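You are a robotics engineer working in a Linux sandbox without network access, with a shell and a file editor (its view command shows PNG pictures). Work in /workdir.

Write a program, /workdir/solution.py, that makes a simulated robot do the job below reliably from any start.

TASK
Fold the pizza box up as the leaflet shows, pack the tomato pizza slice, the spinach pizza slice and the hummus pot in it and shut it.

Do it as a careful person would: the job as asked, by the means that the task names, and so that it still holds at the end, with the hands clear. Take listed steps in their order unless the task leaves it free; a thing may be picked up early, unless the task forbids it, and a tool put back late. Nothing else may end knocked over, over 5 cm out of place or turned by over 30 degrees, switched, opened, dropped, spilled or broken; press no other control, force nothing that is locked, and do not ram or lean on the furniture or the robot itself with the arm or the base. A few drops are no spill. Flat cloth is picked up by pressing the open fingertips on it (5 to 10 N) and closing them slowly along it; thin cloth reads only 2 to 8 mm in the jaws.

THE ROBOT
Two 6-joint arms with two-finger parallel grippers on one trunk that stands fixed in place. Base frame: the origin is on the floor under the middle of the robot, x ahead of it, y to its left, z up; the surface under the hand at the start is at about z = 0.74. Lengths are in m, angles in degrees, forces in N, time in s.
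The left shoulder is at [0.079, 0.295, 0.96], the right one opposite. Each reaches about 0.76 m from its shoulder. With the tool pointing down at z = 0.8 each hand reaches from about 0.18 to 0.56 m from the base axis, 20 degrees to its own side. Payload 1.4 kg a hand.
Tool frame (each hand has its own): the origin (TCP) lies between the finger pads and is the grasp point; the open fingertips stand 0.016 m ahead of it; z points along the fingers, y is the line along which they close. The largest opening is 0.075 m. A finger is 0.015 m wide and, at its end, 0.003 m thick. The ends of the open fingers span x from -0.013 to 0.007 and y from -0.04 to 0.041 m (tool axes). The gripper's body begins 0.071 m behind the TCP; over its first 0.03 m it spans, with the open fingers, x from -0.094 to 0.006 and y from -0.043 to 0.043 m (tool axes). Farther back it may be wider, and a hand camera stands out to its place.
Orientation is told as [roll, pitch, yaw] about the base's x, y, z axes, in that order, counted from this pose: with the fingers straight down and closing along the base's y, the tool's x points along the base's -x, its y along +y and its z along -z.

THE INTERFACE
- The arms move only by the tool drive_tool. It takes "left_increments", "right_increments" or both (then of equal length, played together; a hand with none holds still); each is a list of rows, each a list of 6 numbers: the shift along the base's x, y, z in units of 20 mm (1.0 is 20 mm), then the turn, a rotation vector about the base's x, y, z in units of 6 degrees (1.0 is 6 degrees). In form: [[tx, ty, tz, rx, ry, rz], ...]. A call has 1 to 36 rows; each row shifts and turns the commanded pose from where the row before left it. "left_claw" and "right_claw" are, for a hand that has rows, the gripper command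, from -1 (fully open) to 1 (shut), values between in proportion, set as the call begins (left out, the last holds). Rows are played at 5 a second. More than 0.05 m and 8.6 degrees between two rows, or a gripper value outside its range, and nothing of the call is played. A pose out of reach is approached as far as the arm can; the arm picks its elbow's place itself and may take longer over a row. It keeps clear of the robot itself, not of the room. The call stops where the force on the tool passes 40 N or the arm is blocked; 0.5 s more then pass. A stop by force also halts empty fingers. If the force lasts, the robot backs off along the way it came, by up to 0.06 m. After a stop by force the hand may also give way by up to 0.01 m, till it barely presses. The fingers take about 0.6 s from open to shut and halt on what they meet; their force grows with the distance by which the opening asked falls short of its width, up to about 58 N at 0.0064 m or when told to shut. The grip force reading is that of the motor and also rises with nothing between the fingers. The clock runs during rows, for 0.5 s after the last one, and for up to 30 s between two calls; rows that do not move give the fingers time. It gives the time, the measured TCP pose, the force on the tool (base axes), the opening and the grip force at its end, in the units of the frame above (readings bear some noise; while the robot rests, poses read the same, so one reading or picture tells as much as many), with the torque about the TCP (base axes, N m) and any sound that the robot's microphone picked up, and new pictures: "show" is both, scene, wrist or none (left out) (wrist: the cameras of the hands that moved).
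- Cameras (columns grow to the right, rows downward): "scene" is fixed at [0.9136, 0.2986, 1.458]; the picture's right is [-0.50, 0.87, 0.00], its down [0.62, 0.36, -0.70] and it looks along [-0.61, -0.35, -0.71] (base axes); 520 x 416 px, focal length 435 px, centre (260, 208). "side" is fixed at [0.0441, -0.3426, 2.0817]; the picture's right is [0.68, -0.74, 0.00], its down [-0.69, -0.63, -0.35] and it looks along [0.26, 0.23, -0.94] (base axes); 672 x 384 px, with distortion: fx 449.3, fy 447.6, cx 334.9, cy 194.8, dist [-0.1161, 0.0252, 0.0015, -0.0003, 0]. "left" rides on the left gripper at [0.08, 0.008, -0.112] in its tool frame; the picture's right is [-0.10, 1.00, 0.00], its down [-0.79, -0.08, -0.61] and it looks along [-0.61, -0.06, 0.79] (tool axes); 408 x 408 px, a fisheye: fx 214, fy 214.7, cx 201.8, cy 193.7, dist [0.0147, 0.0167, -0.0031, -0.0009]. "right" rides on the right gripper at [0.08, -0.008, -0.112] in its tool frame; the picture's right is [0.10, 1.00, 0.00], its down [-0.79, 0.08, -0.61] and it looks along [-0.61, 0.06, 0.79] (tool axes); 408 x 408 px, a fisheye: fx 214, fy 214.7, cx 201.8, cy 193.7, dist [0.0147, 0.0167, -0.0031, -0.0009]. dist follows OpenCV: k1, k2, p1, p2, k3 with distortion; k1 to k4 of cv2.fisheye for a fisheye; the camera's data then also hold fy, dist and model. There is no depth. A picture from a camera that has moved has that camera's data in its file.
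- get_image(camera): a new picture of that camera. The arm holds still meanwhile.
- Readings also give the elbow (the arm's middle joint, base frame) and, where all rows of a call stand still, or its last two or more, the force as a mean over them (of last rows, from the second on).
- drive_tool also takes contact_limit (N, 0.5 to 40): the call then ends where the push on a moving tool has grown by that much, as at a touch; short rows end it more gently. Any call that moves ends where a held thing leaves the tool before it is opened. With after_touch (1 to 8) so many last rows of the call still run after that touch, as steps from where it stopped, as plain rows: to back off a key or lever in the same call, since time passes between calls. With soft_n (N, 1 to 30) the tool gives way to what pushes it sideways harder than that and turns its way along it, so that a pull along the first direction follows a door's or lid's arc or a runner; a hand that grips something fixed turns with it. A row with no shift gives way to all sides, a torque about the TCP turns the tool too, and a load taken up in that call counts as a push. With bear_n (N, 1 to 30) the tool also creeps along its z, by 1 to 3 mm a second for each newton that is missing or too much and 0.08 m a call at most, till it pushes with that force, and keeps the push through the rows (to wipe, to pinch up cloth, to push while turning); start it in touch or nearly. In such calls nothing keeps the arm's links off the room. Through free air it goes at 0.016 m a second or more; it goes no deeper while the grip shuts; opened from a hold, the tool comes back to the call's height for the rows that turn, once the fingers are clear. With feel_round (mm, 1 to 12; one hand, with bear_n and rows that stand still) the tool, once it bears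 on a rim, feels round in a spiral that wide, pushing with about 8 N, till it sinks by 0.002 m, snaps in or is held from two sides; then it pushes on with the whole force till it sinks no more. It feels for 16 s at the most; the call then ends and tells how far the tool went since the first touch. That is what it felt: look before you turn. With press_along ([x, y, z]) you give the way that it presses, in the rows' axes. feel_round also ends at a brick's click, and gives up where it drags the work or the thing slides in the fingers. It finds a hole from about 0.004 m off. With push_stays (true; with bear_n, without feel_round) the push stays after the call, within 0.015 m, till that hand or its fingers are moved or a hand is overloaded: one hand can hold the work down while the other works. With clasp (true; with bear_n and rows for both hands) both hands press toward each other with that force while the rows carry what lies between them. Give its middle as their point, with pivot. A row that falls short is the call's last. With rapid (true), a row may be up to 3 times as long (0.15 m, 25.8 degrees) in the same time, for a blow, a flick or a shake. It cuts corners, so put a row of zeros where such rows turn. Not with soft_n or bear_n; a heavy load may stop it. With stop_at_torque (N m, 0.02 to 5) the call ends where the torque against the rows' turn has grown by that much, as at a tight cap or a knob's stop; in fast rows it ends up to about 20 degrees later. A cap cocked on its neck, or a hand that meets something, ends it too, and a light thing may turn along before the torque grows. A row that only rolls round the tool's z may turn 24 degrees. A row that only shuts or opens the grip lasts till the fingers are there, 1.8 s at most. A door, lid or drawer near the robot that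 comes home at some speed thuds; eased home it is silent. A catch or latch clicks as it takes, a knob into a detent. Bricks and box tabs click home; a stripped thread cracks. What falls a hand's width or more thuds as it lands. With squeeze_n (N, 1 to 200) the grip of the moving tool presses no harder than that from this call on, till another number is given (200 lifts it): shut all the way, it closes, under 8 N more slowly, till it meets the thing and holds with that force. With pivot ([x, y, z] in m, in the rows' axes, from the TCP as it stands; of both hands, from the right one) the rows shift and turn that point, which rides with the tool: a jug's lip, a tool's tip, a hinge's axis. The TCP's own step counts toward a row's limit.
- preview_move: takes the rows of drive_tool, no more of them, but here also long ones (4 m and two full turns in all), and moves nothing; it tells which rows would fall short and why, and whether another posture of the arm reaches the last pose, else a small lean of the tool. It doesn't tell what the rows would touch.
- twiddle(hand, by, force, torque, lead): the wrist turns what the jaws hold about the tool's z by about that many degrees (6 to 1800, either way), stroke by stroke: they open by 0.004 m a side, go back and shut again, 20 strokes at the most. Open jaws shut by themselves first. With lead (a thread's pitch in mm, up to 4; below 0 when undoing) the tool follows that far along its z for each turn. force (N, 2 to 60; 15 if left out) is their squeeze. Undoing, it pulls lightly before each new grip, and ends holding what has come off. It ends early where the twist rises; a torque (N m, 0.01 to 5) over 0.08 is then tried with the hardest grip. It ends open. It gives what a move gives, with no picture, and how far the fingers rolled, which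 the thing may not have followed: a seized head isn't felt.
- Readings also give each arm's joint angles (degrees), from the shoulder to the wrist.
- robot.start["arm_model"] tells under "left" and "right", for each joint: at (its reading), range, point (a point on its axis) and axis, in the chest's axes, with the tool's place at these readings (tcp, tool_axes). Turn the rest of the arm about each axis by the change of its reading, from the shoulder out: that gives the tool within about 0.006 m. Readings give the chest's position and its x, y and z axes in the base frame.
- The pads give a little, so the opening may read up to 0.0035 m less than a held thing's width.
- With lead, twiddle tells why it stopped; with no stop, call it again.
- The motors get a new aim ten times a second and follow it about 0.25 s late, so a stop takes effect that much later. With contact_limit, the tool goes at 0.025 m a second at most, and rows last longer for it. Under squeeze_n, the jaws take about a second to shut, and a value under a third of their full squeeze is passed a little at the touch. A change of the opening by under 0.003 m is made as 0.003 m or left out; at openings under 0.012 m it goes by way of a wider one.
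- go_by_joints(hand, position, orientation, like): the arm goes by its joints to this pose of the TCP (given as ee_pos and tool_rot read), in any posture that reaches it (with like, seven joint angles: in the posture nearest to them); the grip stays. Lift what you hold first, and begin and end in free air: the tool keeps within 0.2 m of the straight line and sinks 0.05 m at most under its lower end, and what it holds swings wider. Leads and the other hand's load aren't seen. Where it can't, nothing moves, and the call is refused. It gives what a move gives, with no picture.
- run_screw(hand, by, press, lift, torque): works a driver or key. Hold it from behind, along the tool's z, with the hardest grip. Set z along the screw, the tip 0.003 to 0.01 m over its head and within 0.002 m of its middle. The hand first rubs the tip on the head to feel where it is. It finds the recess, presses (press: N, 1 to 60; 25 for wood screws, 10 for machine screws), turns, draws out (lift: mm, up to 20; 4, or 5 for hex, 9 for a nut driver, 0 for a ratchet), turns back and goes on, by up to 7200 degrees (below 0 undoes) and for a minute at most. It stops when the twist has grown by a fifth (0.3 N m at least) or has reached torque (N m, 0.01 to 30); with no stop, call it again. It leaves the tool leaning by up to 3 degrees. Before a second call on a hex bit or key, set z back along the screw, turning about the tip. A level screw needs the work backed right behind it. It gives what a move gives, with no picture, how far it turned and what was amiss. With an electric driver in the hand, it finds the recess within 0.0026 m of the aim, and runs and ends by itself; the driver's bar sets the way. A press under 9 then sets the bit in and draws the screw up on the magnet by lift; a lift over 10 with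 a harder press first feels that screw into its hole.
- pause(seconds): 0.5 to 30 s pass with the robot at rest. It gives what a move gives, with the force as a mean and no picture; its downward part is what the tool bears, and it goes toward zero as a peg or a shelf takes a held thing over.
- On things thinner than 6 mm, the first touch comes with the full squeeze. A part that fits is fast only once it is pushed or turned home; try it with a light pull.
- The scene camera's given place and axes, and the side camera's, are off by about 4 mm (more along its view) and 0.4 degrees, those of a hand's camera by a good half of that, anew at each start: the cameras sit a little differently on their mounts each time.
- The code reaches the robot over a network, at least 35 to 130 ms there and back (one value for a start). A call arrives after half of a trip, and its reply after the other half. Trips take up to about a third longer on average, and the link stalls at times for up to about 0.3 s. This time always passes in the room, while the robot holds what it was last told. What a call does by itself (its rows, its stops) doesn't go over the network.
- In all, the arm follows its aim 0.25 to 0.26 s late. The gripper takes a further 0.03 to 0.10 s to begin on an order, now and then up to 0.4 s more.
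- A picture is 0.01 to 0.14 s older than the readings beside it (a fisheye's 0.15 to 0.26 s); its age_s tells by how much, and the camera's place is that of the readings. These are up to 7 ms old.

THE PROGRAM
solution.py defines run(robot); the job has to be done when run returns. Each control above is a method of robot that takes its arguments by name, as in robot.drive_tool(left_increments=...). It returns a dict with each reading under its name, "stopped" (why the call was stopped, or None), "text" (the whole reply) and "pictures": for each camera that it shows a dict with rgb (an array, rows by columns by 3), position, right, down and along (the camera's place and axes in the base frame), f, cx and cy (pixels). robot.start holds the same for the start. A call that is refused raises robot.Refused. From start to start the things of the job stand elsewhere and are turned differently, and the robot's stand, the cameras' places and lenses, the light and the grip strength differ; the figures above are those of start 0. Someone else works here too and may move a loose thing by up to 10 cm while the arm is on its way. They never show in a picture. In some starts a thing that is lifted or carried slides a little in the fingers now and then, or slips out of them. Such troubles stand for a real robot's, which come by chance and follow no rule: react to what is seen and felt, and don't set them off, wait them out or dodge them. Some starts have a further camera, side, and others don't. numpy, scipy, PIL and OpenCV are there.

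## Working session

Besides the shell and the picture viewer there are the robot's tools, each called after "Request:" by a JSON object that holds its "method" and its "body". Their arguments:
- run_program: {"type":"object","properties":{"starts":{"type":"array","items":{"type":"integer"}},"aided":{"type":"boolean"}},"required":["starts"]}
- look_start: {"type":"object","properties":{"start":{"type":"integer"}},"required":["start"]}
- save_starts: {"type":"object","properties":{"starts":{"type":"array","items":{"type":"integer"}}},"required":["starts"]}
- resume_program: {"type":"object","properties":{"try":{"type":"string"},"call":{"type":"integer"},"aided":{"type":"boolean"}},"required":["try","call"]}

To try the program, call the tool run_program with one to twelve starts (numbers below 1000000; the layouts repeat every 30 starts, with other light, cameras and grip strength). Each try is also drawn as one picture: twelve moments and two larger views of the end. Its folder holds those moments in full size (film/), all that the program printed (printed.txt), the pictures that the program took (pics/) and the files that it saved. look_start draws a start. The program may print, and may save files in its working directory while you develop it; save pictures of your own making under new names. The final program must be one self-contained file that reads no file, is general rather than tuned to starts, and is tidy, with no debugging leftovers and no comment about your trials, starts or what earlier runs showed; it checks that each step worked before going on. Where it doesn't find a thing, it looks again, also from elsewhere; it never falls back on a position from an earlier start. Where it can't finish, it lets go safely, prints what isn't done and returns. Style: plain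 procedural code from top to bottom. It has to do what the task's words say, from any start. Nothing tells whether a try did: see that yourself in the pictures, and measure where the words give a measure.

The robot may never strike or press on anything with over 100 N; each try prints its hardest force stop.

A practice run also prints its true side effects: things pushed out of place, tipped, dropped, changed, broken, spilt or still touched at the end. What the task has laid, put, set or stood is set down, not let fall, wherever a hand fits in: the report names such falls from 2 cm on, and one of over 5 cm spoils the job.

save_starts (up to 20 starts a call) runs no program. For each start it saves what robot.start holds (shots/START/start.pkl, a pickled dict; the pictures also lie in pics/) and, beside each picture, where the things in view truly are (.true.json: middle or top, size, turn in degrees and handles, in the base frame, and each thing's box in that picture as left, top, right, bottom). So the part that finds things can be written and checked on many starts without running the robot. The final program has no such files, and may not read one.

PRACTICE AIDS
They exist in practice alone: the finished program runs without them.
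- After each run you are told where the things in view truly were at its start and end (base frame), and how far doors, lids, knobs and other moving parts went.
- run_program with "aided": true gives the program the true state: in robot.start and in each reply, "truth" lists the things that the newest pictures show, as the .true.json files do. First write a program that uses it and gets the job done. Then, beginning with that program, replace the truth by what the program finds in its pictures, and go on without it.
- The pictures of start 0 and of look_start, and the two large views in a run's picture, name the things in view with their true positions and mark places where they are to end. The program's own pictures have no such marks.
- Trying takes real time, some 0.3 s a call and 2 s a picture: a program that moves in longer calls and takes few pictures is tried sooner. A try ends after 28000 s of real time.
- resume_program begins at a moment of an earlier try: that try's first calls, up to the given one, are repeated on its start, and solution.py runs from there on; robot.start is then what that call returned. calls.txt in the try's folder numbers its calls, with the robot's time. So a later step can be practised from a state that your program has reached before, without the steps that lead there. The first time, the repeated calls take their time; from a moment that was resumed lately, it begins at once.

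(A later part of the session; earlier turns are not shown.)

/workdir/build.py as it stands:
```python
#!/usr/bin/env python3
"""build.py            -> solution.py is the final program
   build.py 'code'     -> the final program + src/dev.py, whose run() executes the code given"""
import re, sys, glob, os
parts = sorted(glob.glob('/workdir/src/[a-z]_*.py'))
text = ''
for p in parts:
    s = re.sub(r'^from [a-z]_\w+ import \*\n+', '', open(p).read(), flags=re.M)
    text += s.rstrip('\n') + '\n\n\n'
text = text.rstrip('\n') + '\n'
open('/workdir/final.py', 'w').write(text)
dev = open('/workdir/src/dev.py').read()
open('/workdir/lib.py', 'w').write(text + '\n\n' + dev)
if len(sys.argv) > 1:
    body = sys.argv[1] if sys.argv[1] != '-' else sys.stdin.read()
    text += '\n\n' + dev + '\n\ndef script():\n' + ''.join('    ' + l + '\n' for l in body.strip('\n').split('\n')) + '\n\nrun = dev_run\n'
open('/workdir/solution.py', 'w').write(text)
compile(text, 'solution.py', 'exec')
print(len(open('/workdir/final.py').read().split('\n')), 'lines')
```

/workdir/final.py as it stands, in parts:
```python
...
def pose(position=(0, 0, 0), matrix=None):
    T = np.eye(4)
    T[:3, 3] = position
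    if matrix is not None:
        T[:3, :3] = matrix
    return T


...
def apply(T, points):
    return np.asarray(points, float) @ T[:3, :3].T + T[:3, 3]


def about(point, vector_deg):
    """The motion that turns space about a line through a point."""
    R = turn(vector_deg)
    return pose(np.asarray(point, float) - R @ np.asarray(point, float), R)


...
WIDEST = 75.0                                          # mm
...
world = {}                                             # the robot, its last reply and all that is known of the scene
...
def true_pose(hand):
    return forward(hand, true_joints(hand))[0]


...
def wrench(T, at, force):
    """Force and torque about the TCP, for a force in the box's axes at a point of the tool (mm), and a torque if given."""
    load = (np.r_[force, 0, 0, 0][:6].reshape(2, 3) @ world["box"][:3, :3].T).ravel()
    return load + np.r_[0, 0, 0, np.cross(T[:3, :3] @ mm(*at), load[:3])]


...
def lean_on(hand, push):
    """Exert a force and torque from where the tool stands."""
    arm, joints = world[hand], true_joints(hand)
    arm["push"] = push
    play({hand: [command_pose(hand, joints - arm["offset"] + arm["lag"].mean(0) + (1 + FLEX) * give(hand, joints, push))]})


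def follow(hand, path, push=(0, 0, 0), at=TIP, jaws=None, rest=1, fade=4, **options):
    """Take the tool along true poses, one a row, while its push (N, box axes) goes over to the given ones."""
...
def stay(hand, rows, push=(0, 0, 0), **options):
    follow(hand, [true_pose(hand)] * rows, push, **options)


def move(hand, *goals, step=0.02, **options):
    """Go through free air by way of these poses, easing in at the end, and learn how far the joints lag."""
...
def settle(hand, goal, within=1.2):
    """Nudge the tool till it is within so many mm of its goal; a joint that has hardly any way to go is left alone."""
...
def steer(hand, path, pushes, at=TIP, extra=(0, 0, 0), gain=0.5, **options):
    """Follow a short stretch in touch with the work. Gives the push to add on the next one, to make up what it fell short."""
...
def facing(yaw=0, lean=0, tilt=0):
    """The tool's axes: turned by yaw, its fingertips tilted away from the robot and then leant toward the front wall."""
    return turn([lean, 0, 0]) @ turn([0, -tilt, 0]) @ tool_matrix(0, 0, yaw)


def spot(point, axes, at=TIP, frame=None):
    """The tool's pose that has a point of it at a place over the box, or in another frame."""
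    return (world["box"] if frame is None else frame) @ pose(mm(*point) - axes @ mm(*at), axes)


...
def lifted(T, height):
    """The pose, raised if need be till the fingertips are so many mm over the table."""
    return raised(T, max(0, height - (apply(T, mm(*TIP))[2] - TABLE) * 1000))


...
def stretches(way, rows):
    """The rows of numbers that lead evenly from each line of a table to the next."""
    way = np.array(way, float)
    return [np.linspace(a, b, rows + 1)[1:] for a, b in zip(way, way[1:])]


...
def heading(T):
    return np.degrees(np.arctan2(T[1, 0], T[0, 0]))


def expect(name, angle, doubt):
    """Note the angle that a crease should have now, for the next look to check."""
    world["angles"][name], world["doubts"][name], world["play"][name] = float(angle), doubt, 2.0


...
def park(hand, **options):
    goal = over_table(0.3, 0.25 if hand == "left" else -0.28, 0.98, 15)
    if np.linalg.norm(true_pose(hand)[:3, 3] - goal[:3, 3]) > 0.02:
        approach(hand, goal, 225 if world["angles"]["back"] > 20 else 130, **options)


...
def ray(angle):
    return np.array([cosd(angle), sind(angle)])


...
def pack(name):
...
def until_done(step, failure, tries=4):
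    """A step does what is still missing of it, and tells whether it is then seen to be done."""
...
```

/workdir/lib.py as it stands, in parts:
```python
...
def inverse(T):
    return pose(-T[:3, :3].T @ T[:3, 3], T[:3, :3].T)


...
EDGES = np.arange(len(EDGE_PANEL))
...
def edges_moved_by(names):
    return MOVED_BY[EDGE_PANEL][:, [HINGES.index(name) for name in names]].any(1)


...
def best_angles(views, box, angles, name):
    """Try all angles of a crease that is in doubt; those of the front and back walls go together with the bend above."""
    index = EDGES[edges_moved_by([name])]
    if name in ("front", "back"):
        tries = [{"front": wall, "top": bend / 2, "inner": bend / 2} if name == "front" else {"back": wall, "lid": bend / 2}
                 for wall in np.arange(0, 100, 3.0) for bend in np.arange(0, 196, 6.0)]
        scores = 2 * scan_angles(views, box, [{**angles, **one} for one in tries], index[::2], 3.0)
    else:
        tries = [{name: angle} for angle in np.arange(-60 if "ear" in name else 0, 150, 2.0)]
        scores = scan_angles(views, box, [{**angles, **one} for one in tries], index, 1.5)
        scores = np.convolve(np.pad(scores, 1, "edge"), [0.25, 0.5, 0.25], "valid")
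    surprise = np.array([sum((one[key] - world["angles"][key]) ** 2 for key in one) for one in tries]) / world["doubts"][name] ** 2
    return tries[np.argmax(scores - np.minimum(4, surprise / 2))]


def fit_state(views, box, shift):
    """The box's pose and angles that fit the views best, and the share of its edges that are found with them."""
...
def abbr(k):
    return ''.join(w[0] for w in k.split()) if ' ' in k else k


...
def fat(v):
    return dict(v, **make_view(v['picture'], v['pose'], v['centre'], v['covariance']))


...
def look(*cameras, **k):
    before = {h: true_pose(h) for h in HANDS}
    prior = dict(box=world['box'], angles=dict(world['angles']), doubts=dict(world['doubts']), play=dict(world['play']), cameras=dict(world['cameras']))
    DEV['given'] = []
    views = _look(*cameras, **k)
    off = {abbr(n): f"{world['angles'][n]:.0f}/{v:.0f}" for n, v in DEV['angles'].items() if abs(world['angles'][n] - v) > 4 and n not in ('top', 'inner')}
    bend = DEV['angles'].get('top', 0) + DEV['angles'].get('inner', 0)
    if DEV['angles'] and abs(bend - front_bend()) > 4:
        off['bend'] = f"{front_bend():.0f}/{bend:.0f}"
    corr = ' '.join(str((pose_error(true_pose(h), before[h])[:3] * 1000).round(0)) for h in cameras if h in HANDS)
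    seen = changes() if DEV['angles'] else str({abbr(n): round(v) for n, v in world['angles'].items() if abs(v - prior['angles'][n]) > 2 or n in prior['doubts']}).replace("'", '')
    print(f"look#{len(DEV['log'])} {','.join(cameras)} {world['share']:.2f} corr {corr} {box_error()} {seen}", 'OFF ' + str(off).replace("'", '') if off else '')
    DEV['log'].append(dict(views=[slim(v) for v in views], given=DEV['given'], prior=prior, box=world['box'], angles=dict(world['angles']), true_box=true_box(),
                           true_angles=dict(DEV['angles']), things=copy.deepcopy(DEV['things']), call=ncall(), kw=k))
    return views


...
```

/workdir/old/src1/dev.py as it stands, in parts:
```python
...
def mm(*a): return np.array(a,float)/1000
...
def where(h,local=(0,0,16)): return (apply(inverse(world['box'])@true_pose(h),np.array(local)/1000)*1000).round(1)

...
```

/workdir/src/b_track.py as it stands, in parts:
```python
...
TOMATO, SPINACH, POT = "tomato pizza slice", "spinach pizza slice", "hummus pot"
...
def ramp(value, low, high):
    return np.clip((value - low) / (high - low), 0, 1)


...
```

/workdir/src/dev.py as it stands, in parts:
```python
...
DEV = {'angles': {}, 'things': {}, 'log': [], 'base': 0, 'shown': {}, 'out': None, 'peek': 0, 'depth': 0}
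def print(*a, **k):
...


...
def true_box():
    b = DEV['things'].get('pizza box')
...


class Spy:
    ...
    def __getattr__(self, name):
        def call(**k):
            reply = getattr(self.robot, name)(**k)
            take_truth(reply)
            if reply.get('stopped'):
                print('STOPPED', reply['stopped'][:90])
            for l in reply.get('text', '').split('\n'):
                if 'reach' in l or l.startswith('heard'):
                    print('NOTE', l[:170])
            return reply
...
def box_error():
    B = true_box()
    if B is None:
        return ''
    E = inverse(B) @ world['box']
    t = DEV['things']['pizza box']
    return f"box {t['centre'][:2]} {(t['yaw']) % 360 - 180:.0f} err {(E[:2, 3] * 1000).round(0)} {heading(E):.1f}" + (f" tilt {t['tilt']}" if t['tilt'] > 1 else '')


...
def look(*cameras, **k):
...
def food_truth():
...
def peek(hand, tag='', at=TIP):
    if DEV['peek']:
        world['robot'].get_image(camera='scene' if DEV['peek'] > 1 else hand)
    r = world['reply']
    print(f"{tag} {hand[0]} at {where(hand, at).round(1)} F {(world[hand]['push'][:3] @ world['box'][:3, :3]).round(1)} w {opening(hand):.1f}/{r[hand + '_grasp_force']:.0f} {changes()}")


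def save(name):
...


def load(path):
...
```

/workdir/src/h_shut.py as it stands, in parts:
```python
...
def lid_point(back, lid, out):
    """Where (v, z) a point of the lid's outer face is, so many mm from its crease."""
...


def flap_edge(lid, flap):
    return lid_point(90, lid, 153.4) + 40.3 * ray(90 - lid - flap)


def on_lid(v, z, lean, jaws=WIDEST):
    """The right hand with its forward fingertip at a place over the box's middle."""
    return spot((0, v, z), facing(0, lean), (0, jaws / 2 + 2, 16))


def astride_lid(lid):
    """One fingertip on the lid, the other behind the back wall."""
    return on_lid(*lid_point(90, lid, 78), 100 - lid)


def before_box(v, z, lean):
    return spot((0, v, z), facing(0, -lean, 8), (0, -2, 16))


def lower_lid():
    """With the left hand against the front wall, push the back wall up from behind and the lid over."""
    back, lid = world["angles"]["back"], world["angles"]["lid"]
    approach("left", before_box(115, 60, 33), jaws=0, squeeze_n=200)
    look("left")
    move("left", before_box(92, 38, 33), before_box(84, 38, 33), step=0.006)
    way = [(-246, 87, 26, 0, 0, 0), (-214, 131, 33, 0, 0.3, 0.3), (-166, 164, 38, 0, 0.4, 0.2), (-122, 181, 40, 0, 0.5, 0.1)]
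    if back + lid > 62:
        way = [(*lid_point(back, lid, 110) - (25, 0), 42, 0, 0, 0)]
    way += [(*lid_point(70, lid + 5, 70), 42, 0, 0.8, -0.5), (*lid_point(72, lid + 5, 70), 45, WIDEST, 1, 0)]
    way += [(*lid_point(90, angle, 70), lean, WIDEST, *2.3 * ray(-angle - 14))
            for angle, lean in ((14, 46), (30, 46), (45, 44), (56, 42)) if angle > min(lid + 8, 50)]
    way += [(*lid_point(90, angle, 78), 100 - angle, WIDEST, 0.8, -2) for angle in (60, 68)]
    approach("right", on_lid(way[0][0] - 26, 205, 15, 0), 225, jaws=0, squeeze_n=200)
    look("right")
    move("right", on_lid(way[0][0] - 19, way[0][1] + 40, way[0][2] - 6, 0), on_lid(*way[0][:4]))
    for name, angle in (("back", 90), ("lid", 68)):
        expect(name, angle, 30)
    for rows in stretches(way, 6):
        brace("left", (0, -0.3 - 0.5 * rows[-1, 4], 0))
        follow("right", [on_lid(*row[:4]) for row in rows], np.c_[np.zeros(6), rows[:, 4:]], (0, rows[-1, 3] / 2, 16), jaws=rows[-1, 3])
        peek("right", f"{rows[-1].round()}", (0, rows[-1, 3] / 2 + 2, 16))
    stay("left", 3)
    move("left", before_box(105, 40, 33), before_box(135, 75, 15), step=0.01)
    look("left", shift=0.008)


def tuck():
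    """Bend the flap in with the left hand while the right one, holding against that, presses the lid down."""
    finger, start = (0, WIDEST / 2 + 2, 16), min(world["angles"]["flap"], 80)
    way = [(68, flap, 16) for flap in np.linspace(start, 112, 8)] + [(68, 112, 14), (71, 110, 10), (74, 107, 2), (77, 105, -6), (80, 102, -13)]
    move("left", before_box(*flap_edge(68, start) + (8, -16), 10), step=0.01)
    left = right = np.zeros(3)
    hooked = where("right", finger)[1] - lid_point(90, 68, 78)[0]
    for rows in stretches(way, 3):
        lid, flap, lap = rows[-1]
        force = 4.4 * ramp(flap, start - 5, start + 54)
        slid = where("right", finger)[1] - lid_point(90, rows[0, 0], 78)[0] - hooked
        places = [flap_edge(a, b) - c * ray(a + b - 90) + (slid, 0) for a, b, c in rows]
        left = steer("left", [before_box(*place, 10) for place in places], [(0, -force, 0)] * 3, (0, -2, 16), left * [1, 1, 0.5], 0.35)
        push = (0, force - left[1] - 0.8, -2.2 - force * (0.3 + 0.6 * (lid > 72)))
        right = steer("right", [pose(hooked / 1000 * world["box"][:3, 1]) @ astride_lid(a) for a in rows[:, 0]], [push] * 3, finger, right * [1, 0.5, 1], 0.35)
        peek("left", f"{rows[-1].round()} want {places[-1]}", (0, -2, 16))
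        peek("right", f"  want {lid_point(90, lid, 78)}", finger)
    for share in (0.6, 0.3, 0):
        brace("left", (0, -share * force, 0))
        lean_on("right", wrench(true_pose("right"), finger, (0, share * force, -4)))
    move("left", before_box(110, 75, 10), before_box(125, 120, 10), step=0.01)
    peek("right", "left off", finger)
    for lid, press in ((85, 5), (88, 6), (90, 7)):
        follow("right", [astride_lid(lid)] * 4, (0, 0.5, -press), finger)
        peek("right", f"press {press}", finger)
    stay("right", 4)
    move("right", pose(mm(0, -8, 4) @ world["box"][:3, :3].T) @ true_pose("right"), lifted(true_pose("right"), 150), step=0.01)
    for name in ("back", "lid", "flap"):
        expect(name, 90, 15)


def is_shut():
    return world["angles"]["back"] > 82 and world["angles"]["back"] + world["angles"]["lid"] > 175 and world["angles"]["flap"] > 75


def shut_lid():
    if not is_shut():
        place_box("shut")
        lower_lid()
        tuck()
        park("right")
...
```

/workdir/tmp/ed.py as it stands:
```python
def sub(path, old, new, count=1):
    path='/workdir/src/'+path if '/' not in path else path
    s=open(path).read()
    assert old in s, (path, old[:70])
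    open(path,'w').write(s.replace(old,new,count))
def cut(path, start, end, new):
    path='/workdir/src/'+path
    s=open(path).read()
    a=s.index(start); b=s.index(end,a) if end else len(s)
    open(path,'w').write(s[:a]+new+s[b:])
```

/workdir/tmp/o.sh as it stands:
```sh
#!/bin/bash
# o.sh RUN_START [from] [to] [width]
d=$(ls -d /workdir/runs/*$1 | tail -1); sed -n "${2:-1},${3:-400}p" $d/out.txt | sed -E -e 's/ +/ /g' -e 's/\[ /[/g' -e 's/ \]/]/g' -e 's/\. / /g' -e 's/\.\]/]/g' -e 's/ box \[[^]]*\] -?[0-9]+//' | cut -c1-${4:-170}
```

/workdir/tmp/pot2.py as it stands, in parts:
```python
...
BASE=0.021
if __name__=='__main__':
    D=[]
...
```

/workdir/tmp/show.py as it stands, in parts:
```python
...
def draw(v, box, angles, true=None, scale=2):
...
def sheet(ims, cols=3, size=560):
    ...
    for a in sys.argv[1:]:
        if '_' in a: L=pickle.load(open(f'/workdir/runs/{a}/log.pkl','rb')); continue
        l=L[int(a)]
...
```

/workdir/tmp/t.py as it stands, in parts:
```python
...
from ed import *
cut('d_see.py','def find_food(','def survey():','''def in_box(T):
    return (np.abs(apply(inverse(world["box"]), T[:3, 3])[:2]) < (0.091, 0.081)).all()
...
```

```bash
cd /workdir && python3 - <<'EOF'
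import sys; sys.path.insert(0,'tmp')
from ed import *
cut('h_shut.py','def flap_edge(','def on_lid(','''def flap_point(lid, flap, out):
    """The same for the flap's outer face, with the back wall up."""
    return np.array([-81.5, 50.6]) + 153.4 * ray(90 - lid) + out * ray(90 - lid - flap) + 1.3 * ray(180 - lid - flap)


''')
cut('h_shut.py','def astride_lid(','def before_box(','')
sub('h_shut.py','''    way += [(*lid_point(90, angle, 78), 100 - angle, WIDEST, 0.8, -2) for angle in (60, 68)]''','''    way += [(*lid_point(90, angle, 71), 100 - angle, WIDEST, 0.8, -2) for angle in (60, 68)]''')
sub('h_shut.py','''    move("left", before_box(105, 40, 33), before_box(135, 75, 15), step=0.01)
    look("left", shift=0.008)''','''    move("left", before_box(110, 40, 33), before_box(135, 80, 35), before_box(125, 112, 35), step=0.01)
    look("left", shift=0.008)''')
cut('h_shut.py','def tuck(','def is_shut(','''def tuck():
    """Bend the flap in and lead it behind the front wall with the left hand, while the right one holds against that."""
    def lid():
        return world["angles"]["back"] + world["angles"]["lid"] - 90

    def on_top(angle):
        return about(apply(held, mm(0, -WIDEST / 2, 16)), world["box"][:3, 0] * (first - angle)) @ held

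    def work(way):
        """Rows of the lid's and the flap's angle and the right hand's downward push."""
        for rows in stretches(way, 3):
            pushes = [155 / lever * ramp(flap, rest - 3, rest + 55) * ray(-a - flap) for a, flap, _ in rows]
            places = [before_box(*flap_point(a, flap, lever), 35) for a, flap, _ in rows]
            extra[0] = np.clip(steer("left", places, np.c_[np.zeros(3), pushes], (0, -2, 16), extra[0] * [1, 1, 0.6], 0.35), -2, 2)
            against = (0, -pushes[-1][0] - extra[0, 1] - 0.5, -rows[-1, 2])
            extra[1] = np.clip(steer("right", [on_top(a) for a in rows[:, 0]], [against] * 3, finger, extra[1] * [1, 0.7, 0.7], 0.35), -2, 2)
            peek("left", f"{rows[-1].round()} want {flap_point(*rows[-1, :2], lever)}", (0, -2, 16))
            peek("right", "   ", finger)

    finger, lever, extra = (0, WIDEST / 2 + 2, 16), 30, np.zeros((2, 3))
    held, first, rest = true_pose("right"), lid(), min(world["angles"]["flap"], 80)
    move("left", before_box(*flap_point(first, rest - 12, lever), 35), step=0.008)
    settle("left", before_box(*flap_point(first, rest - 10, lever), 35))
    work([(first, flap, 2) for flap in np.linspace(rest - 10, 108, 8)])
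    expect("flap", 105, 12)
    look("left", shift=0.004)
    lever = np.clip(np.linalg.norm(where("left", (0, -2, 16))[1:] - flap_point(lid(), 0, 0)), 22, 38)
    print("lever", lever, world["angles"]["back"], world["angles"]["lid"], world["angles"]["flap"])
    last = 90 - np.degrees(np.arcsin((lever + 1) / 153.4))
    work([(lid(), world["angles"]["flap"], 2)] + [(a, 108, 3.5) for a in np.linspace(lid(), last, 5)] + [(last, 108, 5)])
    work([(last, 108, 5), (last, 95, 5), (last + 1, 85, 5), (last + 2, rest, 5)][:2])
    for share in (0.5, 0):
        lean_on("left", share * world["left"]["push"])
        lean_on("right", wrench(true_pose("right"), finger, (0, share * 3, -5)))
        peek("left", "ease", (0, -2, 16))
    move("left", before_box(105, 80, 35), before_box(125, 112, 35), step=0.01)
    peek("right", "left off", finger)
    for angle, press in ((85, 5), (88, 6), (91, 7)):
        follow("right", [on_top(angle)] * 4, (0, 0.5, -press), finger)
        peek("right", f"press {press}", finger)
    stay("right", 4)
    move("right", pose(mm(0, -8, 4) @ world["box"][:3, :3].T) @ true_pose("right"), lifted(true_pose("right"), 150), step=0.01)
    for name in ("back", "lid", "flap"):
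        expect(name, 90, 15)


''')
sub('dev.py',"""                if 'reach' in l or l.startswith('heard'):""","""                if 'reach' in l or 'itself' in l or 'clear' in l or l.startswith('heard'):""")
sub('dev.py',"""    print(f"{tag} {hand[0]} at {where(hand, at).round(1)} F""","""    B = true_box()
    if B is not None and np.linalg.norm(B[:2, 3] - DEV.get('was', B)[:2, 3]) > 0.0025 or B is not None and 'was' not in DEV:
        tag = f"(box {(B[:2, 3] * 1000).round(0)} {heading(B):.0f}) " + tag
        DEV['was'] = B
    print(f"{tag} {hand[0]} at {where(hand, at).round(1)} F""")
EOF
./build.py - <<'EOF'
load('083_start14/01_pack_hummus_pot')
print(food_truth())
pack(POT)
print(food_truth())
DEV['peek']=2
lower_lid()
save('lowered')
tuck()
park("right")
move("left", spot((-40, 110, 150), facing(0, -15, 10)), jaws=WIDEST)
look("left", "right", shift=0.01)
print(food_truth())
EOF
```

```text
2079 lines
```

Request:
{"method": "resume_program", "body": {"try": "083_start14", "call": 575, "aided": true}}

```text
start 14: the program ran to its end; ended at 1107 s after 20 calls; force stops 0; side effects: pz tomato is still touched; pz box right side is still touched; pz dip was dropped, not set down; hummus pot was let fall 7 cm into its place; picture: runs/084_start14/film.png
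truly, at the start (base frame, m): pizza box middle [0.429, -0.143, 0.741], turned 141.0 degrees; tomato pizza slice middle [0.331, 0.203, 0.748], turned 167.0 degrees; pizza box inside top [0.428, -0.145, 0.743], turned 141.0 degrees; spinach pizza slice middle [0.458, 0.129, 0.748], turned -101.0 degrees; hummus pot middle [0.589, 0.051, 0.75], turned 6.0 degrees; pizza box right back ear middle [0.272, -0.153, 0.741], turned to 0.0 degrees (shut 90.0, open 0.0); pan support middle [0.409, 0.244, 0.781], turned 90.0 degrees; pizza box back wall middle [0.363, -0.226, 0.741], turned to -0.0 degrees (shut 90.0, open 0.0); pizza box right front ear middle [0.406, 0.013, 0.741], turned to -0.0 degrees (shut 90.0, open 0.0); pizza box right lid wing middle [0.215, -0.241, 0.741], turned to 0.0 degrees (shut 90.0, open 0.0); pizza box right side middle [0.338, -0.071, 0.741], turned to 0.0 degrees (shut 90.0, open 0.0); pan support middle [0.453, 0.244, 0.781], turned 90.0 degrees; pizza box lid middle [0.299, -0.305, 0.741], turned to 0.0 degrees (shut 90.0, open 0.0); pan support middle [0.497, 0.244, 0.781], turned 90.0 degrees; drying block middle [0.475, 0.258, 0.752], turned -90.0 degrees; pizza box left back ear middle [0.453, -0.298, 0.741], turned to 0.0 degrees (shut 90.0, open 0.0)
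truly, at the end (base frame, m): pizza box middle [0.38, -0.053, 0.741], turned -173.0 degrees; tomato pizza slice middle [0.362, -0.09, 0.75], turned -86.0 degrees; pizza box inside top [0.38, -0.055, 0.743], turned -173.0 degrees; spinach pizza slice middle [0.352, -0.033, 0.751], turned -82.0 degrees; hummus pot middle [0.346, -0.111, 0.768], turned 76.0 degrees; pizza box right back ear middle [0.327, -0.142, 0.766], turned to 84.4 degrees (shut 90.0, open 0.0); pizza box back wall middle [0.393, -0.154, 0.756], turned to 35.8 degrees (shut 90.0, open 0.0); pizza box right side middle [0.289, -0.065, 0.766], turned to 89.1 degrees (shut 90.0, open 0.0); pizza box left back ear middle [0.455, -0.125, 0.767], turned to 84.0 degrees (shut 90.0, open 0.0); pizza box right lid wing middle [0.316, -0.239, 0.831], turned to 88.5 degrees (shut 90.0, open 0.0); pizza box inner wall middle [0.37, 0.021, 0.767], turned to 97.0 degrees (shut 90.0, open 0.0); pizza box lid middle [0.404, -0.236, 0.814], turned to -0.7 degrees (shut 90.0, open 0.0); pizza box lid flap middle [0.412, -0.301, 0.878], turned to 46.3 degrees (shut 90.0, open 0.0); pizza box wall top middle [0.37, 0.025, 0.791], turned to 82.1 degrees (shut 90.0, open 0.0); pizza box front wall middle [0.37, 0.028, 0.766], turned to 89.5 degrees (shut 90.0, open 0.0); pizza box left side middle [0.471, -0.041, 0.766], turned to 88.8 degrees (shut 90.0, open 0.0)
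truly, parts that move: pizza box right back ear turns from 90 (shut) to 0 (open) degrees: 0 at the start, 0 to 85.4 on the way, 84.4 at the end; pizza box back wall turns from 90 (shut) to 0 (open) degrees: -0 at the start, -0 to 38.3 on the way, 35.8 at the end; pizza box right front ear turns from 90 (shut) to 0 (open) degrees: -0 at the start, -0 to 89.6 on the way, 89.6 at the end; pizza box right lid wing turns from 90 (shut) to 0 (open) degrees: 0 at the start, 0 to 88.5 on the way, 88.5 at the end; pizza box right side turns from 90 (shut) to 0 (open) degrees: 0 at the start, 0 to 89.6 on the way, 89.1 at the end; pizza box lid turns from 90 (shut) to 0 (open) degrees: 0 at the start, -0.7 to 0 on the way, -0.7 at the end; pizza box left back ear turns from 90 (shut) to 0 (open) degrees: 0 at the start, 0 to 84.4 on the way, 84 at the end; pizza box wall top turns from 90 (shut) to 0 (open) degrees: 82.1 at the start, 82.1 to 82.1 on the way, 82.1 at the end
```

```bash
cd /workdir && tmp/o.sh _start14
```

```text
t [-27 -40 11] 90 | s [-26 24 11] 90 | h [203 67 10] 177
> pack hummus pot
 > fetch hummus pot
 grip 14.2 [576.2 42] -45 27
 > pick hummus pot 27
 NOTE left hand out of reach, approached as far as the arm can: row 1 (row 1: joint 4 at its end (1 is at the shoulder); short by 0.017 m and 6.0 degrees)
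 food#0 hummus 0.26 MISSED err [84 256]
 NOTE left hand out of reach, approached as far as the arm can: row 1 (row 1: joint 4 at its end (1 is at the shoulder); short by 0.023 m and 7.0 degrees)
 food#1 hummus 1.08 err [-27 -11]
 grip 3.4 [331 -125.2] -30 23
 > pick hummus pot 23
 NOTE left hand out of reach, approached as far as the arm can: row 1 (row 1: joint 4 at its end (1 is at the shoulder); short by 0.045 m and 4.0 degrees)
 grip 2.5 [380 -101.2] -120 23
 > pick hummus pot 23
 NOTE left hand out of reach, approached as far as the arm can: row 1 (row 1: joint 4 at its end (1 is at the shoulder); short by 0.002 m and 6.0 degrees)
 food#3 hummus 0.55 err [39 11]
 NOTE left hand out of reach, approached as far as the arm can: row 6 (row 6: joint 4 at its end (1 is at the shoulder); short by 0.002 m and 4.0 degrees)
 NOTE left hand out of reach, approached as far as the arm can: row 5 (row 5: joint 4, 6 at its end (1 is at the shoulder); short by 0.004 m and 8.0 degrees)
 NOTE left hand out of reach, approached as far as the arm can: row 1 (row 1: joint 6 at its end (1 is at the shoulder); short by 0.006 m and 4.0 degrees)
 NOTE left hand out of reach, approached as far as the arm can: row 1 (row 1: joint 6 at its end (1 is at the shoulder); short by 0.029 m and 6.0 degrees)
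 NOTE left hand out of reach, approached as far as the arm can: row 1 (row 1: joint 6 at its end (1 is at the shoulder); short by 0.02 m and 5.0 degrees)
 NOTE left hand out of reach, approached as far as the arm can: row 1 (row 1: joint 6 at its end (1 is at the shoulder); short by 0.021 m and 7.0 degrees)
 food#4 hummus 0.48 MISSED err [21 36]
 food#5 hummus 0.59 err [24 37]
 grip 2.2 [370 -74.3] -135 23
 > pick hummus pot 23
 ! Halted a pose is out of reach
 ! Halted a pose is out of reach
 ! Halted a pose is out of reach
 script()
 ~~~~~~^^
 File "solution.py", line 2306, in script
 pack(POT)
 ~~~~^^^^^
 File "solution.py", line 2267, in g
 result = f(*a, **k)
 File "solution.py", line 1909, in pack
 if not fetch(name):
 ~~~~~^^^^^^
 File "solution.py", line 2267, in g
 result = f(*a, **k)
 File "solution.py", line 1867, in fetch
 seat = pick(name, frame, tilt) if rating > 0 else draw_in(name)
 ~~~~^^^^^^^^^^^^^^^^^^^
 File "solution.py", line 2267, in g
 result = f(*a, **k)
 File "solution.py", line 1770, in pick
 approach("left", holding(frame, tilt, 60), jaws=width(name) + 18, squeeze_n=200)
 ~~~~~~~~^^^^^^^^^^^^^^^^^^^^^^^^^^^^^^^^^^^^^^^^^^^^^^^^^^^^^^^^^^^^^^^^^^^^^^^^
 File "solution.py", line 873, in approach
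 move(hand, lifted(true_pose(hand), height), lifted(goal, height), goal, step=0.03, **options)
 ~~~~^^^^^^^^^^^^^^^^^^^^^^^^^^^^^^^^^^^^^^^^^^^^^^^^^^^^^^^^^^^^^^^^^^^^^^^^^^^^^^^^^^^^^^^^^
 File "solution.py", line 800, in move
 joints = follow(hand, path[1:-1] + ending, **options)
 File "solution.py", line 778, in follow
 commands, joints = commands_for(hand, path, pushes)
 ~~~~~~~~~~~~^^^^^^^^^^^^^^^^^^^^
 File "solution.py", line 704, in commands_for
 joints.append(reach_for(hand, goal, joints[-1]))
 ~~~~~~~~~^^^^^^^^^^^^^^^^^^^^^^^^
 File "solution.py", line 637, in reach_for
 raise Halted("a pose is out of reach")
<run_path>.Halted: a pose is out of reach

end: call 595 t 1107.2 real 18 s cpu 2 s
```

```bash
cd /workdir && ./build.py - <<'EOF'
load('082_start14/02_pack_spinach_pizza_slice')
until_done(lambda: pack(POT), POT, 2)
print(food_truth())
DEV['peek']=2
lower_lid()
save('lowered')
tuck()
park("right")
move("left", spot((-40, 110, 150), facing(0, -15, 10)), jaws=WIDEST)
look("left", "right", shift=0.01)
print(food_truth())
EOF
```

```text
2079 lines
```

Request:
{"method": "resume_program", "body": {"try": "082_start14", "call": 544, "aided": true}}

```text
start 14: the program ran to its end; ended at 1226 s after 157 calls; force stops 0; side effects: none; picture: runs/085_start14/film.png
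truly, at the start (base frame, m): pizza box middle [0.429, -0.143, 0.741], turned 141.0 degrees; tomato pizza slice middle [0.331, 0.203, 0.748], turned 167.0 degrees; pizza box inside top [0.428, -0.145, 0.743], turned 141.0 degrees; spinach pizza slice middle [0.458, 0.129, 0.748], turned -101.0 degrees; hummus pot middle [0.589, 0.051, 0.75], turned 6.0 degrees; pizza box right back ear middle [0.272, -0.153, 0.741], turned to 0.0 degrees (shut 90.0, open 0.0); pan support middle [0.409, 0.244, 0.781], turned 90.0 degrees; pizza box back wall middle [0.363, -0.226, 0.741], turned to -0.0 degrees (shut 90.0, open 0.0); pizza box right front ear middle [0.406, 0.013, 0.741], turned to -0.0 degrees (shut 90.0, open 0.0); pizza box right lid wing middle [0.215, -0.241, 0.741], turned to 0.0 degrees (shut 90.0, open 0.0); pizza box right side middle [0.338, -0.071, 0.741], turned to 0.0 degrees (shut 90.0, open 0.0); pan support middle [0.453, 0.244, 0.781], turned 90.0 degrees; pizza box lid middle [0.299, -0.305, 0.741], turned to 0.0 degrees (shut 90.0, open 0.0); pan support middle [0.497, 0.244, 0.781], turned 90.0 degrees; drying block middle [0.475, 0.258, 0.752], turned -90.0 degrees; pizza box left back ear middle [0.453, -0.298, 0.741], turned to 0.0 degrees (shut 90.0, open 0.0)
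truly, at the end (base frame, m): pizza box middle [0.389, -0.07, 0.741], turned -169.0 degrees; tomato pizza slice middle [0.371, -0.114, 0.751], turned -79.0 degrees; pizza box inside top [0.39, -0.071, 0.743], turned -169.0 degrees; spinach pizza slice middle [0.359, -0.05, 0.751], turned -79.0 degrees; hummus pot middle [0.441, -0.066, 0.753], turned 46.0 degrees; pizza box wall top middle [0.374, 0.008, 0.791], turned to 82.2 degrees (shut 90.0, open 0.0); pizza box front wall middle [0.374, 0.011, 0.766], turned to 89.5 degrees (shut 90.0, open 0.0); pizza box inner wall middle [0.375, 0.004, 0.767], turned to 96.9 degrees (shut 90.0, open 0.0); pizza box right lid wing middle [0.318, -0.159, 0.853], turned to 88.4 degrees (shut 90.0, open 0.0); pizza box lid flap middle [0.401, -0.127, 0.941], turned to 35.7 degrees (shut 90.0, open 0.0); pizza box right side middle [0.299, -0.087, 0.766], turned to 89.3 degrees (shut 90.0, open 0.0); pizza box lid middle [0.407, -0.161, 0.854], turned to 52.6 degrees (shut 90.0, open 0.0); pizza box left side middle [0.48, -0.052, 0.766], turned to 89.0 degrees (shut 90.0, open 0.0); pizza box left lid wing middle [0.49, -0.125, 0.853], turned to 87.4 degrees (shut 90.0, open 0.0); pizza box right back ear middle [0.342, -0.16, 0.766], turned to 86.6 degrees (shut 90.0, open 0.0); pizza box back wall middle [0.408, -0.165, 0.761], turned to 51.8 degrees (shut 90.0, open 0.0)
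truly, parts that move: pizza box right back ear turns from 90 (shut) to 0 (open) degrees: 0 at the start, 0 to 90.1 on the way, 86.6 at the end; pizza box back wall turns from 90 (shut) to 0 (open) degrees: -0 at the start, -0 to 90.5 on the way, 51.8 at the end; pizza box right front ear turns from 90 (shut) to 0 (open) degrees: -0 at the start, -0 to 89.6 on the way, 89.6 at the end; pizza box right lid wing turns from 90 (shut) to 0 (open) degrees: 0 at the start, 0 to 88.5 on the way, 88.4 at the end; pizza box right side turns from 90 (shut) to 0 (open) degrees: 0 at the start, 0 to 89.4 on the way, 89.3 at the end; pizza box lid turns from 90 (shut) to 0 (open) degrees: 0 at the start, -0.3 to 86.6 on the way, 52.6 at the end; pizza box left back ear turns from 90 (shut) to 0 (open) degrees: 0 at the start, 0 to 90.3 on the way, 87.9 at the end; pizza box wall top turns from 90 (shut) to 0 (open) degrees: 82.1 at the start, 82.1 to 82.2 on the way, 82.2 at the end
```

```bash
cd /workdir && tmp/o.sh _start14
```

```text
> pack hummus pot
 > fetch hummus pot
 grip 14.2 [586 53.2] -30 27
 > pick hummus pot 27
 (box [390 -54] 8) high 9.1 off [-2.9 1.3] l at [222.8 72.3 1.9] F [0 0 -1.5] w 69.6/0 
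 shut l at [222.2 71.7 2.4] F [0 0 0] w 51.0/6 
 > put hummus pot 27
 look#0 left 0.81 corr [1 -3 4] err [-3 3] -0.2 
 in hand [-7.8 -0.9] 0.38 was -2.9 to 55.0 -1.0
 set 3.6 l at [60.9 -3 8.3] F [0 0 -1.5] w 51.0/6 
 look#1 left 0.87 corr [-1 2 0] err [-2 4] -0.6 
 t [-26.2 -38.5] -90
 s [-26.8 23.2] -92
 h [51.6 -6.9] 30
saved 01_pack_hummus_pot at call 579 t 1099.1
t [-27 -40 11] 90 | s [-27 24 11] 90 | h [51 -6 13] 35
> lower_lid 
 look#2 left 0.94 corr [5 -0 5] err [-6 5] 0.8 
 look#3 right 0.94 corr [1 1 0] err [-7 8] -0.2 
 [-214 131 33 0 0 0] r at [-0.3 -213.6 130.8] F [-0 0.3 0.3] w 0.0/37 {back: 46}
 [-166 164 38 0 0 0] r at [-1.3 -164.6 162.3] F [-0 0.4 0.2] w 0.0/37 {back: 61, lid: 2}
 [-122 181 40 0 0 0] r at [0.5 -122.7 180.8] F [-0 0.5 0.1] w 0.0/36 {back: 74}
 [-121 114 42 0 1 -0] r at [-1.6 -121.8 111.5] F [-0 0.8 -0.5] w 0.0/37 {nbe: 88, back: 69, fbe: 88}
 (box [391 -57] 8) [-117 115 45 75 1 0] r at [0.4 -115 117] F [-0 1 0] w 75.1/0 {back: 74, lid: 4}
 [-66 119 46 75 2 -1] r at [-1.5 -66.6 114.6] F [-0 2 -1.1] w 74.8/0 {nbe: 90, back: 90, lid: 14, fbe: 90}
 [-48 112 46 75 2 -2] r at [-0.1 -48.5 105.3] F [0 1.7 -1.6] w 75.1/0 {lid: 32}
 [-33 101 44 75 1 -2] r at [-0.5 -36.5 95.9] F [-0 1.2 -2] w 74.8/0 {lid: 45}
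 [-24 91 42 75 1 -2] r at [-0.7 -27 84.4] F [0 0.8 -2.2] w 75.1/0 {lid: 59}
 [-21 87 40 75 1 -2] r at [-0.3 -24.7 81.9] F [-0 0.8 -2] w 75.1/0 {lid: 63}
 [-16 78 32 75 1 -2] r at [-0.4 -21.4 76] F [-0 0.8 -2] w 74.8/0 {lid: 69}
 look#4 left 0.79 corr [-1 -2 2] err [-9 1] 1.2 OFF {back: 84/90, lid: 96/69, fbe: 85/90}
saved lowered at call 621 t 1149.7
> tuck 
 [90 49 2] want [92.6 28.6] l at [0.1 91.2 29.3] F [0 -0.1 -0.1] w 0.0/36 
 r at [0.5 -15.7 75.8] F [-0 -0.2 -2.1] w 75.1/0 
 [90 59 2] want [88.6 25.3] l at [0.2 87.1 23.8] F [-0.1 -0.4 -0] w 0.0/36 
 r at [-0.3 -13.7 75.6] F [-0.1 -0.1 -2] w 75.1/0 
 [90 68 2] want [84.1 22.8] l at [-0.6 86.2 21.7] F [-0.1 -1.6 -0.5] w 0.0/36 
 r at [-0 -14.4 75.1] F [-0.1 1.1 -1.9] w 75.1/0 
 (box [392 -62] 8) [90 78 2] want [79.2 21.1] l at [-0.1 80.3 20.4] F [-0.1 -2.7 -0.5] w 0.0/36 {lid: 71}
 r at [-0.8 -14.7 74.8] F [-0.1 2.2 -1.8] w 75.1/0 
 [90 88 2] want [74.1 20.3] l at [0.3 78.3 18.8] F [-0.1 -4.3 -0.5] w 0.0/36 
 r at [-0.5 -16 73.7] F [-0.1 3.9 -1.7] w 75.1/0 
 (box [392 -65] 8) [90 98 2] want [68.9 20.4] l at [0.2 76.6 18.8] F [-0 -6.4 -0.5] w 0.0/37 
 r at [-0.2 -16.7 73.3] F [-0.1 6.1 -1.7] w 75.1/0 
 [90 108 2] want [63.8 21.4] l at [0.4 74.6 18.1] F [-0 -8.2 -0.1] w 0.0/36 
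 r at [0.3 -18.7 73.2] F [-0.2 7 -1.7] w 75.1/0 
 look#5 left 0.69 corr [2 1 -4] err [-5 3] 0.8 OFF {lid: 96/72, fbe: 85/90, flap: 110/46}
 lever 27.410693351425948 89.45793016259856 95.99236273023409 109.99999999999999
 (box [396 -76] 9) [95 108 4] want [61.5 10.4] l at [-1.1 75.5 5.1] F [0.1 -8.7 -0.3] w 0.0/36 {lid: 74, flap: 50}
 r at [-0.7 -13.8 71.1] F [-0.2 8.6 -4.4] w 74.5/0 
 [91 108 4] want [64 20.5] l at [-1.6 76.2 8] F [-0.2 -7.2 2.2] w 0.0/36 
 r at [-1.3 -14.4 71.1] F [-0.2 9.1 -4.4] w 75.1/0 
 [87 108 4] want [65.7 30.8] l at [-2 76.2 20.8] F [-0.5 -7 3.2] w 0.0/36 {lid: 78, flap: 40}
 r at [-0.9 -19.1 72.4] F [-0.3 9.1 -4.1] w 75.1/0 
 [83 108 4] want [66.7 41.2] l at [-2.3 75.3 33.8] F [-0.6 -7.1 3] w 0.0/36 {lid: 82, flap: 35}
 r at [-1.1 -22.6 72.9] F [-0.5 9.1 -3.5] w 75.1/0 
 [79 108 4] want [67 51.7] l at [-3.6 73.4 47.4] F [-0.7 -7.2 2.7] w 0.0/36 {lid: 86}
 r at [-1.6 -25.6 74.1] F [-0.6 9 -2.8] w 75.1/0 
 [79 108 5] want [67 51.7] l at [-3.4 73.8 46.5] F [-0.6 -7.7 1.8] w 0.0/36 
 r at [-1.8 -25.3 73.5] F [-0.7 9.3 -3.6] w 75.1/0 
 (box [392 -73] 11) [79 95 5] want [73.2 51.9] l at [-5.1 76.1 46.2] F [-0.5 -6.5 0.9] w 0.0/36 
 r at [-2 -23.9 74.1] F [-0.9 8 -3.2] w 75.1/0 
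 ease l at [-5.6 77.3 44.5] F [-0.3 -3.2 0.4] w 0.0/36 
 ease l at [-4.8 77.5 44.4] F [0 0 0] w 0.0/36 
 (box [393 -78] 11) left off r at [-3.2 -29.5 68.3] F [0 0 -5] w 75.1/0 {back: 86, lid: 80}
 (box [390 -71] 11) press 5 r at [-6.2 -15 66.9] F [-0 0.5 -5] w 75.1/0 {back: 89}
 press 6 r at [-7.4 -12.7 61.4] F [-0 0.5 -6] w 75.1/0 {lid: 83}
 press 7 r at [-7.4 -12.3 57.9] F [-0 0.5 -7] w 75.1/0 {lid: 86}
look#6 left,right 0.80 corr [-1 2 5] [1 1 2] err [-2 9] -0.0 {nbe: 87, back: 52, lid: 53, fbe: 88} OFF {back: 83/52, lid: 11/53, flap: 70/36}
t [-26 -40 11] 90 | s [-26 25 11] 90 | h [52 -6 13] 35
end: call 701 t 1226.3 real 144 s cpu 13 s
```

```bash
cd /workdir && python3 tmp/show.py 085_start14 4 6
```

```text
(no output)
```

View /workdir/tmp/m.png

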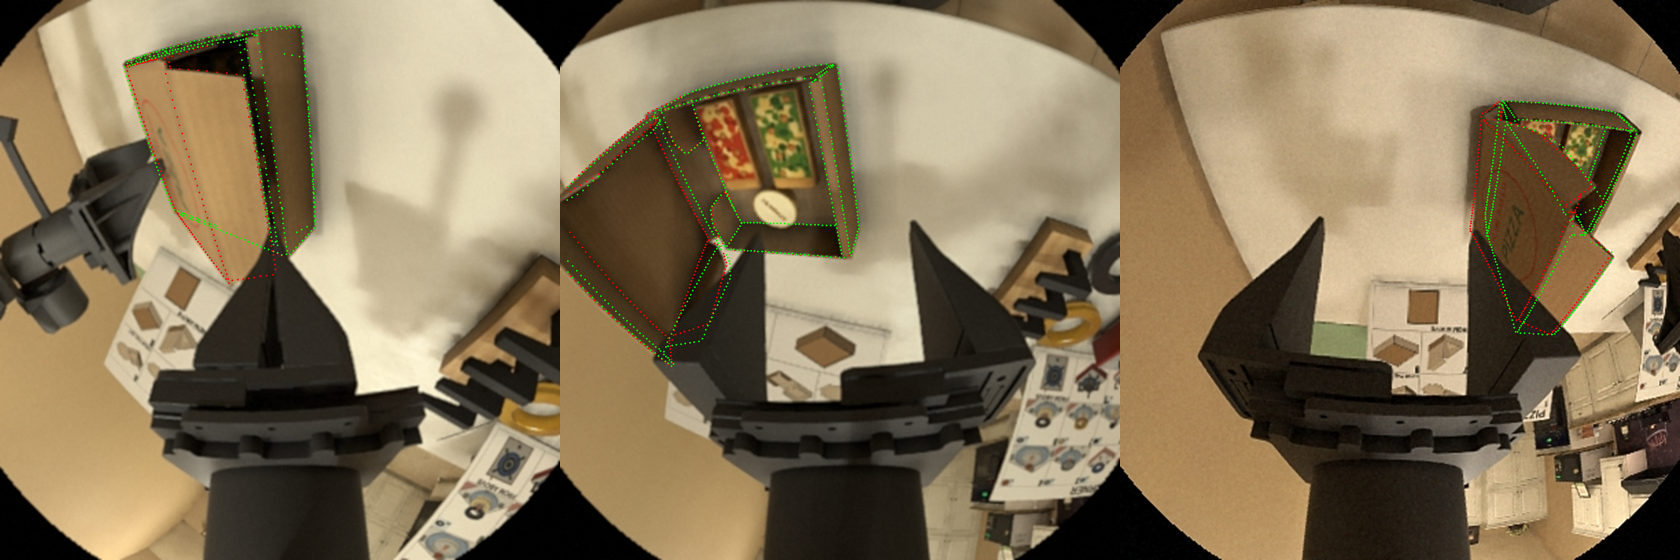

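```bash
cd /workdir && cat > tmp/refit.py <<'EOF'
"""refit.py RUN k ... : redo logged looks with the present code"""
import sys; sys.path.insert(0,'/workdir'); sys.path.insert(0,'/workdir/tmp')
from lib import *
import lib, show
def redo(l, edit=None):
    p=l['prior']; world.update(box=p['box'],angles=dict(p['angles']),doubts=dict(p['doubts']),play=dict(p['play']),cameras=p['cameras'])
    if edit: edit()
    n=len(l['views']); views=[fat(v) for v in l['given'][:n]]
    t=time.time(); box,angles,share=lib.fit_state(views,world['box'],l['kw'].get('shift',.002))
    E=inverse(l['true_box'])@box
    off={abbr(k):f"{angles[k]:.0f}/{v:.0f}" for k,v in l['true_angles'].items() if abs(angles[k]-v)>3 and k not in('top','inner')}
    print(f"{share:.2f} err {(E[:2,3]*1000).round(0)} {heading(E):.1f} {off} {time.time()-t:.1f}s")
    return views,box,angles
if __name__=='__main__':
    ims=[]
    for a in sys.argv[1:]:
        if '_' in a: L=pickle.load(open(f'/workdir/runs/{a}/log.pkl','rb')); continue
        views,box,angles=redo(L[int(a)]); ims+=[show.draw(v,box,angles) for v in views]
    show.sheet(ims)
EOF
python3 - <<'EOF'
import sys; sys.path.insert(0,'tmp')
from ed import *
sub('d_see.py','''    index = EDGES[edges_moved_by([name])]
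    if name in ("front", "back"):''','''    index = EDGES[edges_moved_by([name]) & ~edges_moved_by({"flap"} & set(world["doubts"]) - {name})]
    if name in ("front", "back"):''')
EOF
./build.py; python3 - <<'EOF'
import sys; sys.path.insert(0,'/workdir/tmp')
from refit import *
ims=[]
for run,k in (('085_start14',6),('083_start14',4)):
    L=pickle.load(open(f'/workdir/runs/{run}/log.pkl','rb')); redo(L[k])
def e():
    world['doubts']={}; world['play'].update(back=1.0,lid=4.0,flap=4.0)
for run,k in (('085_start14',4),('083_start14',3)):
    L=pickle.load(open(f'/workdir/runs/{run}/log.pkl','rb')); redo(L[k])
    for lid in (64,68,72):
        v,b,a=redo(L[k],lambda:(e(),world['angles'].update(lid=lid)))
        print(a['back'],a['lid'],a['flap'])
    ims.append(show.draw(v[0],b,a))
show.sheet(ims,size=700)
EOF
```

```text
2079 lines
0.80 err [2. 9.] -0.1 {'back': '71/52', 'lid': '19/53', 'flap': '77/36'} 5.8s
0.81 err [ -5. -11.] -0.2 {'back': '63/51', 'lid': '42/51', 'flap': '57/49'} 6.1s
0.79 err [-9.  1.] 1.2 {'nbe': '87/90', 'back': '84/90', 'lid': '96/69', 'fbe': '85/90', 'flap': '49/46'} 3.3s
0.86 err [-8.  4.] 1.1 {'nbe': '87/90', 'fbe': '85/90'} 0.1s
91.08836524841298 68.49504481061017 48.46504387602603
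0.86 err [-8.  4.] 1.1 {'nbe': '87/90', 'fbe': '85/90', 'flap': '49/46'} 0.1s
90.90443814938169 68.72319530851391 48.594168324171484
0.86 err [-8.  4.] 1.1 {'nbe': '87/90', 'fbe': '85/90', 'flap': '49/46'} 0.1s
90.69759314558449 68.97093227231893 48.94312495323246
0.87 err [-11.   7.] 0.2 {'nbe': '87/90', 'lid': '65/69', 'fbe': '86/90'} 3.3s
0.86 err [-11.   6.] 0.3 {'nbe': '87/90', 'fbe': '86/90', 'flap': '50/46'} 0.1s
91.5256979072023 67.51165735082354 49.53897473172136
0.86 err [-11.   6.] 0.3 {'nbe': '87/90', 'fbe': '86/90', 'flap': '49/46'} 0.1s
91.44295300783651 67.62183665279044 49.43805713685477
0.86 err [-11.   6.] 0.3 {'nbe': '87/90', 'fbe': '86/90', 'flap': '49/46'} 0.1s
91.33300738268429 67.77738111373844 49.36475932595575
```

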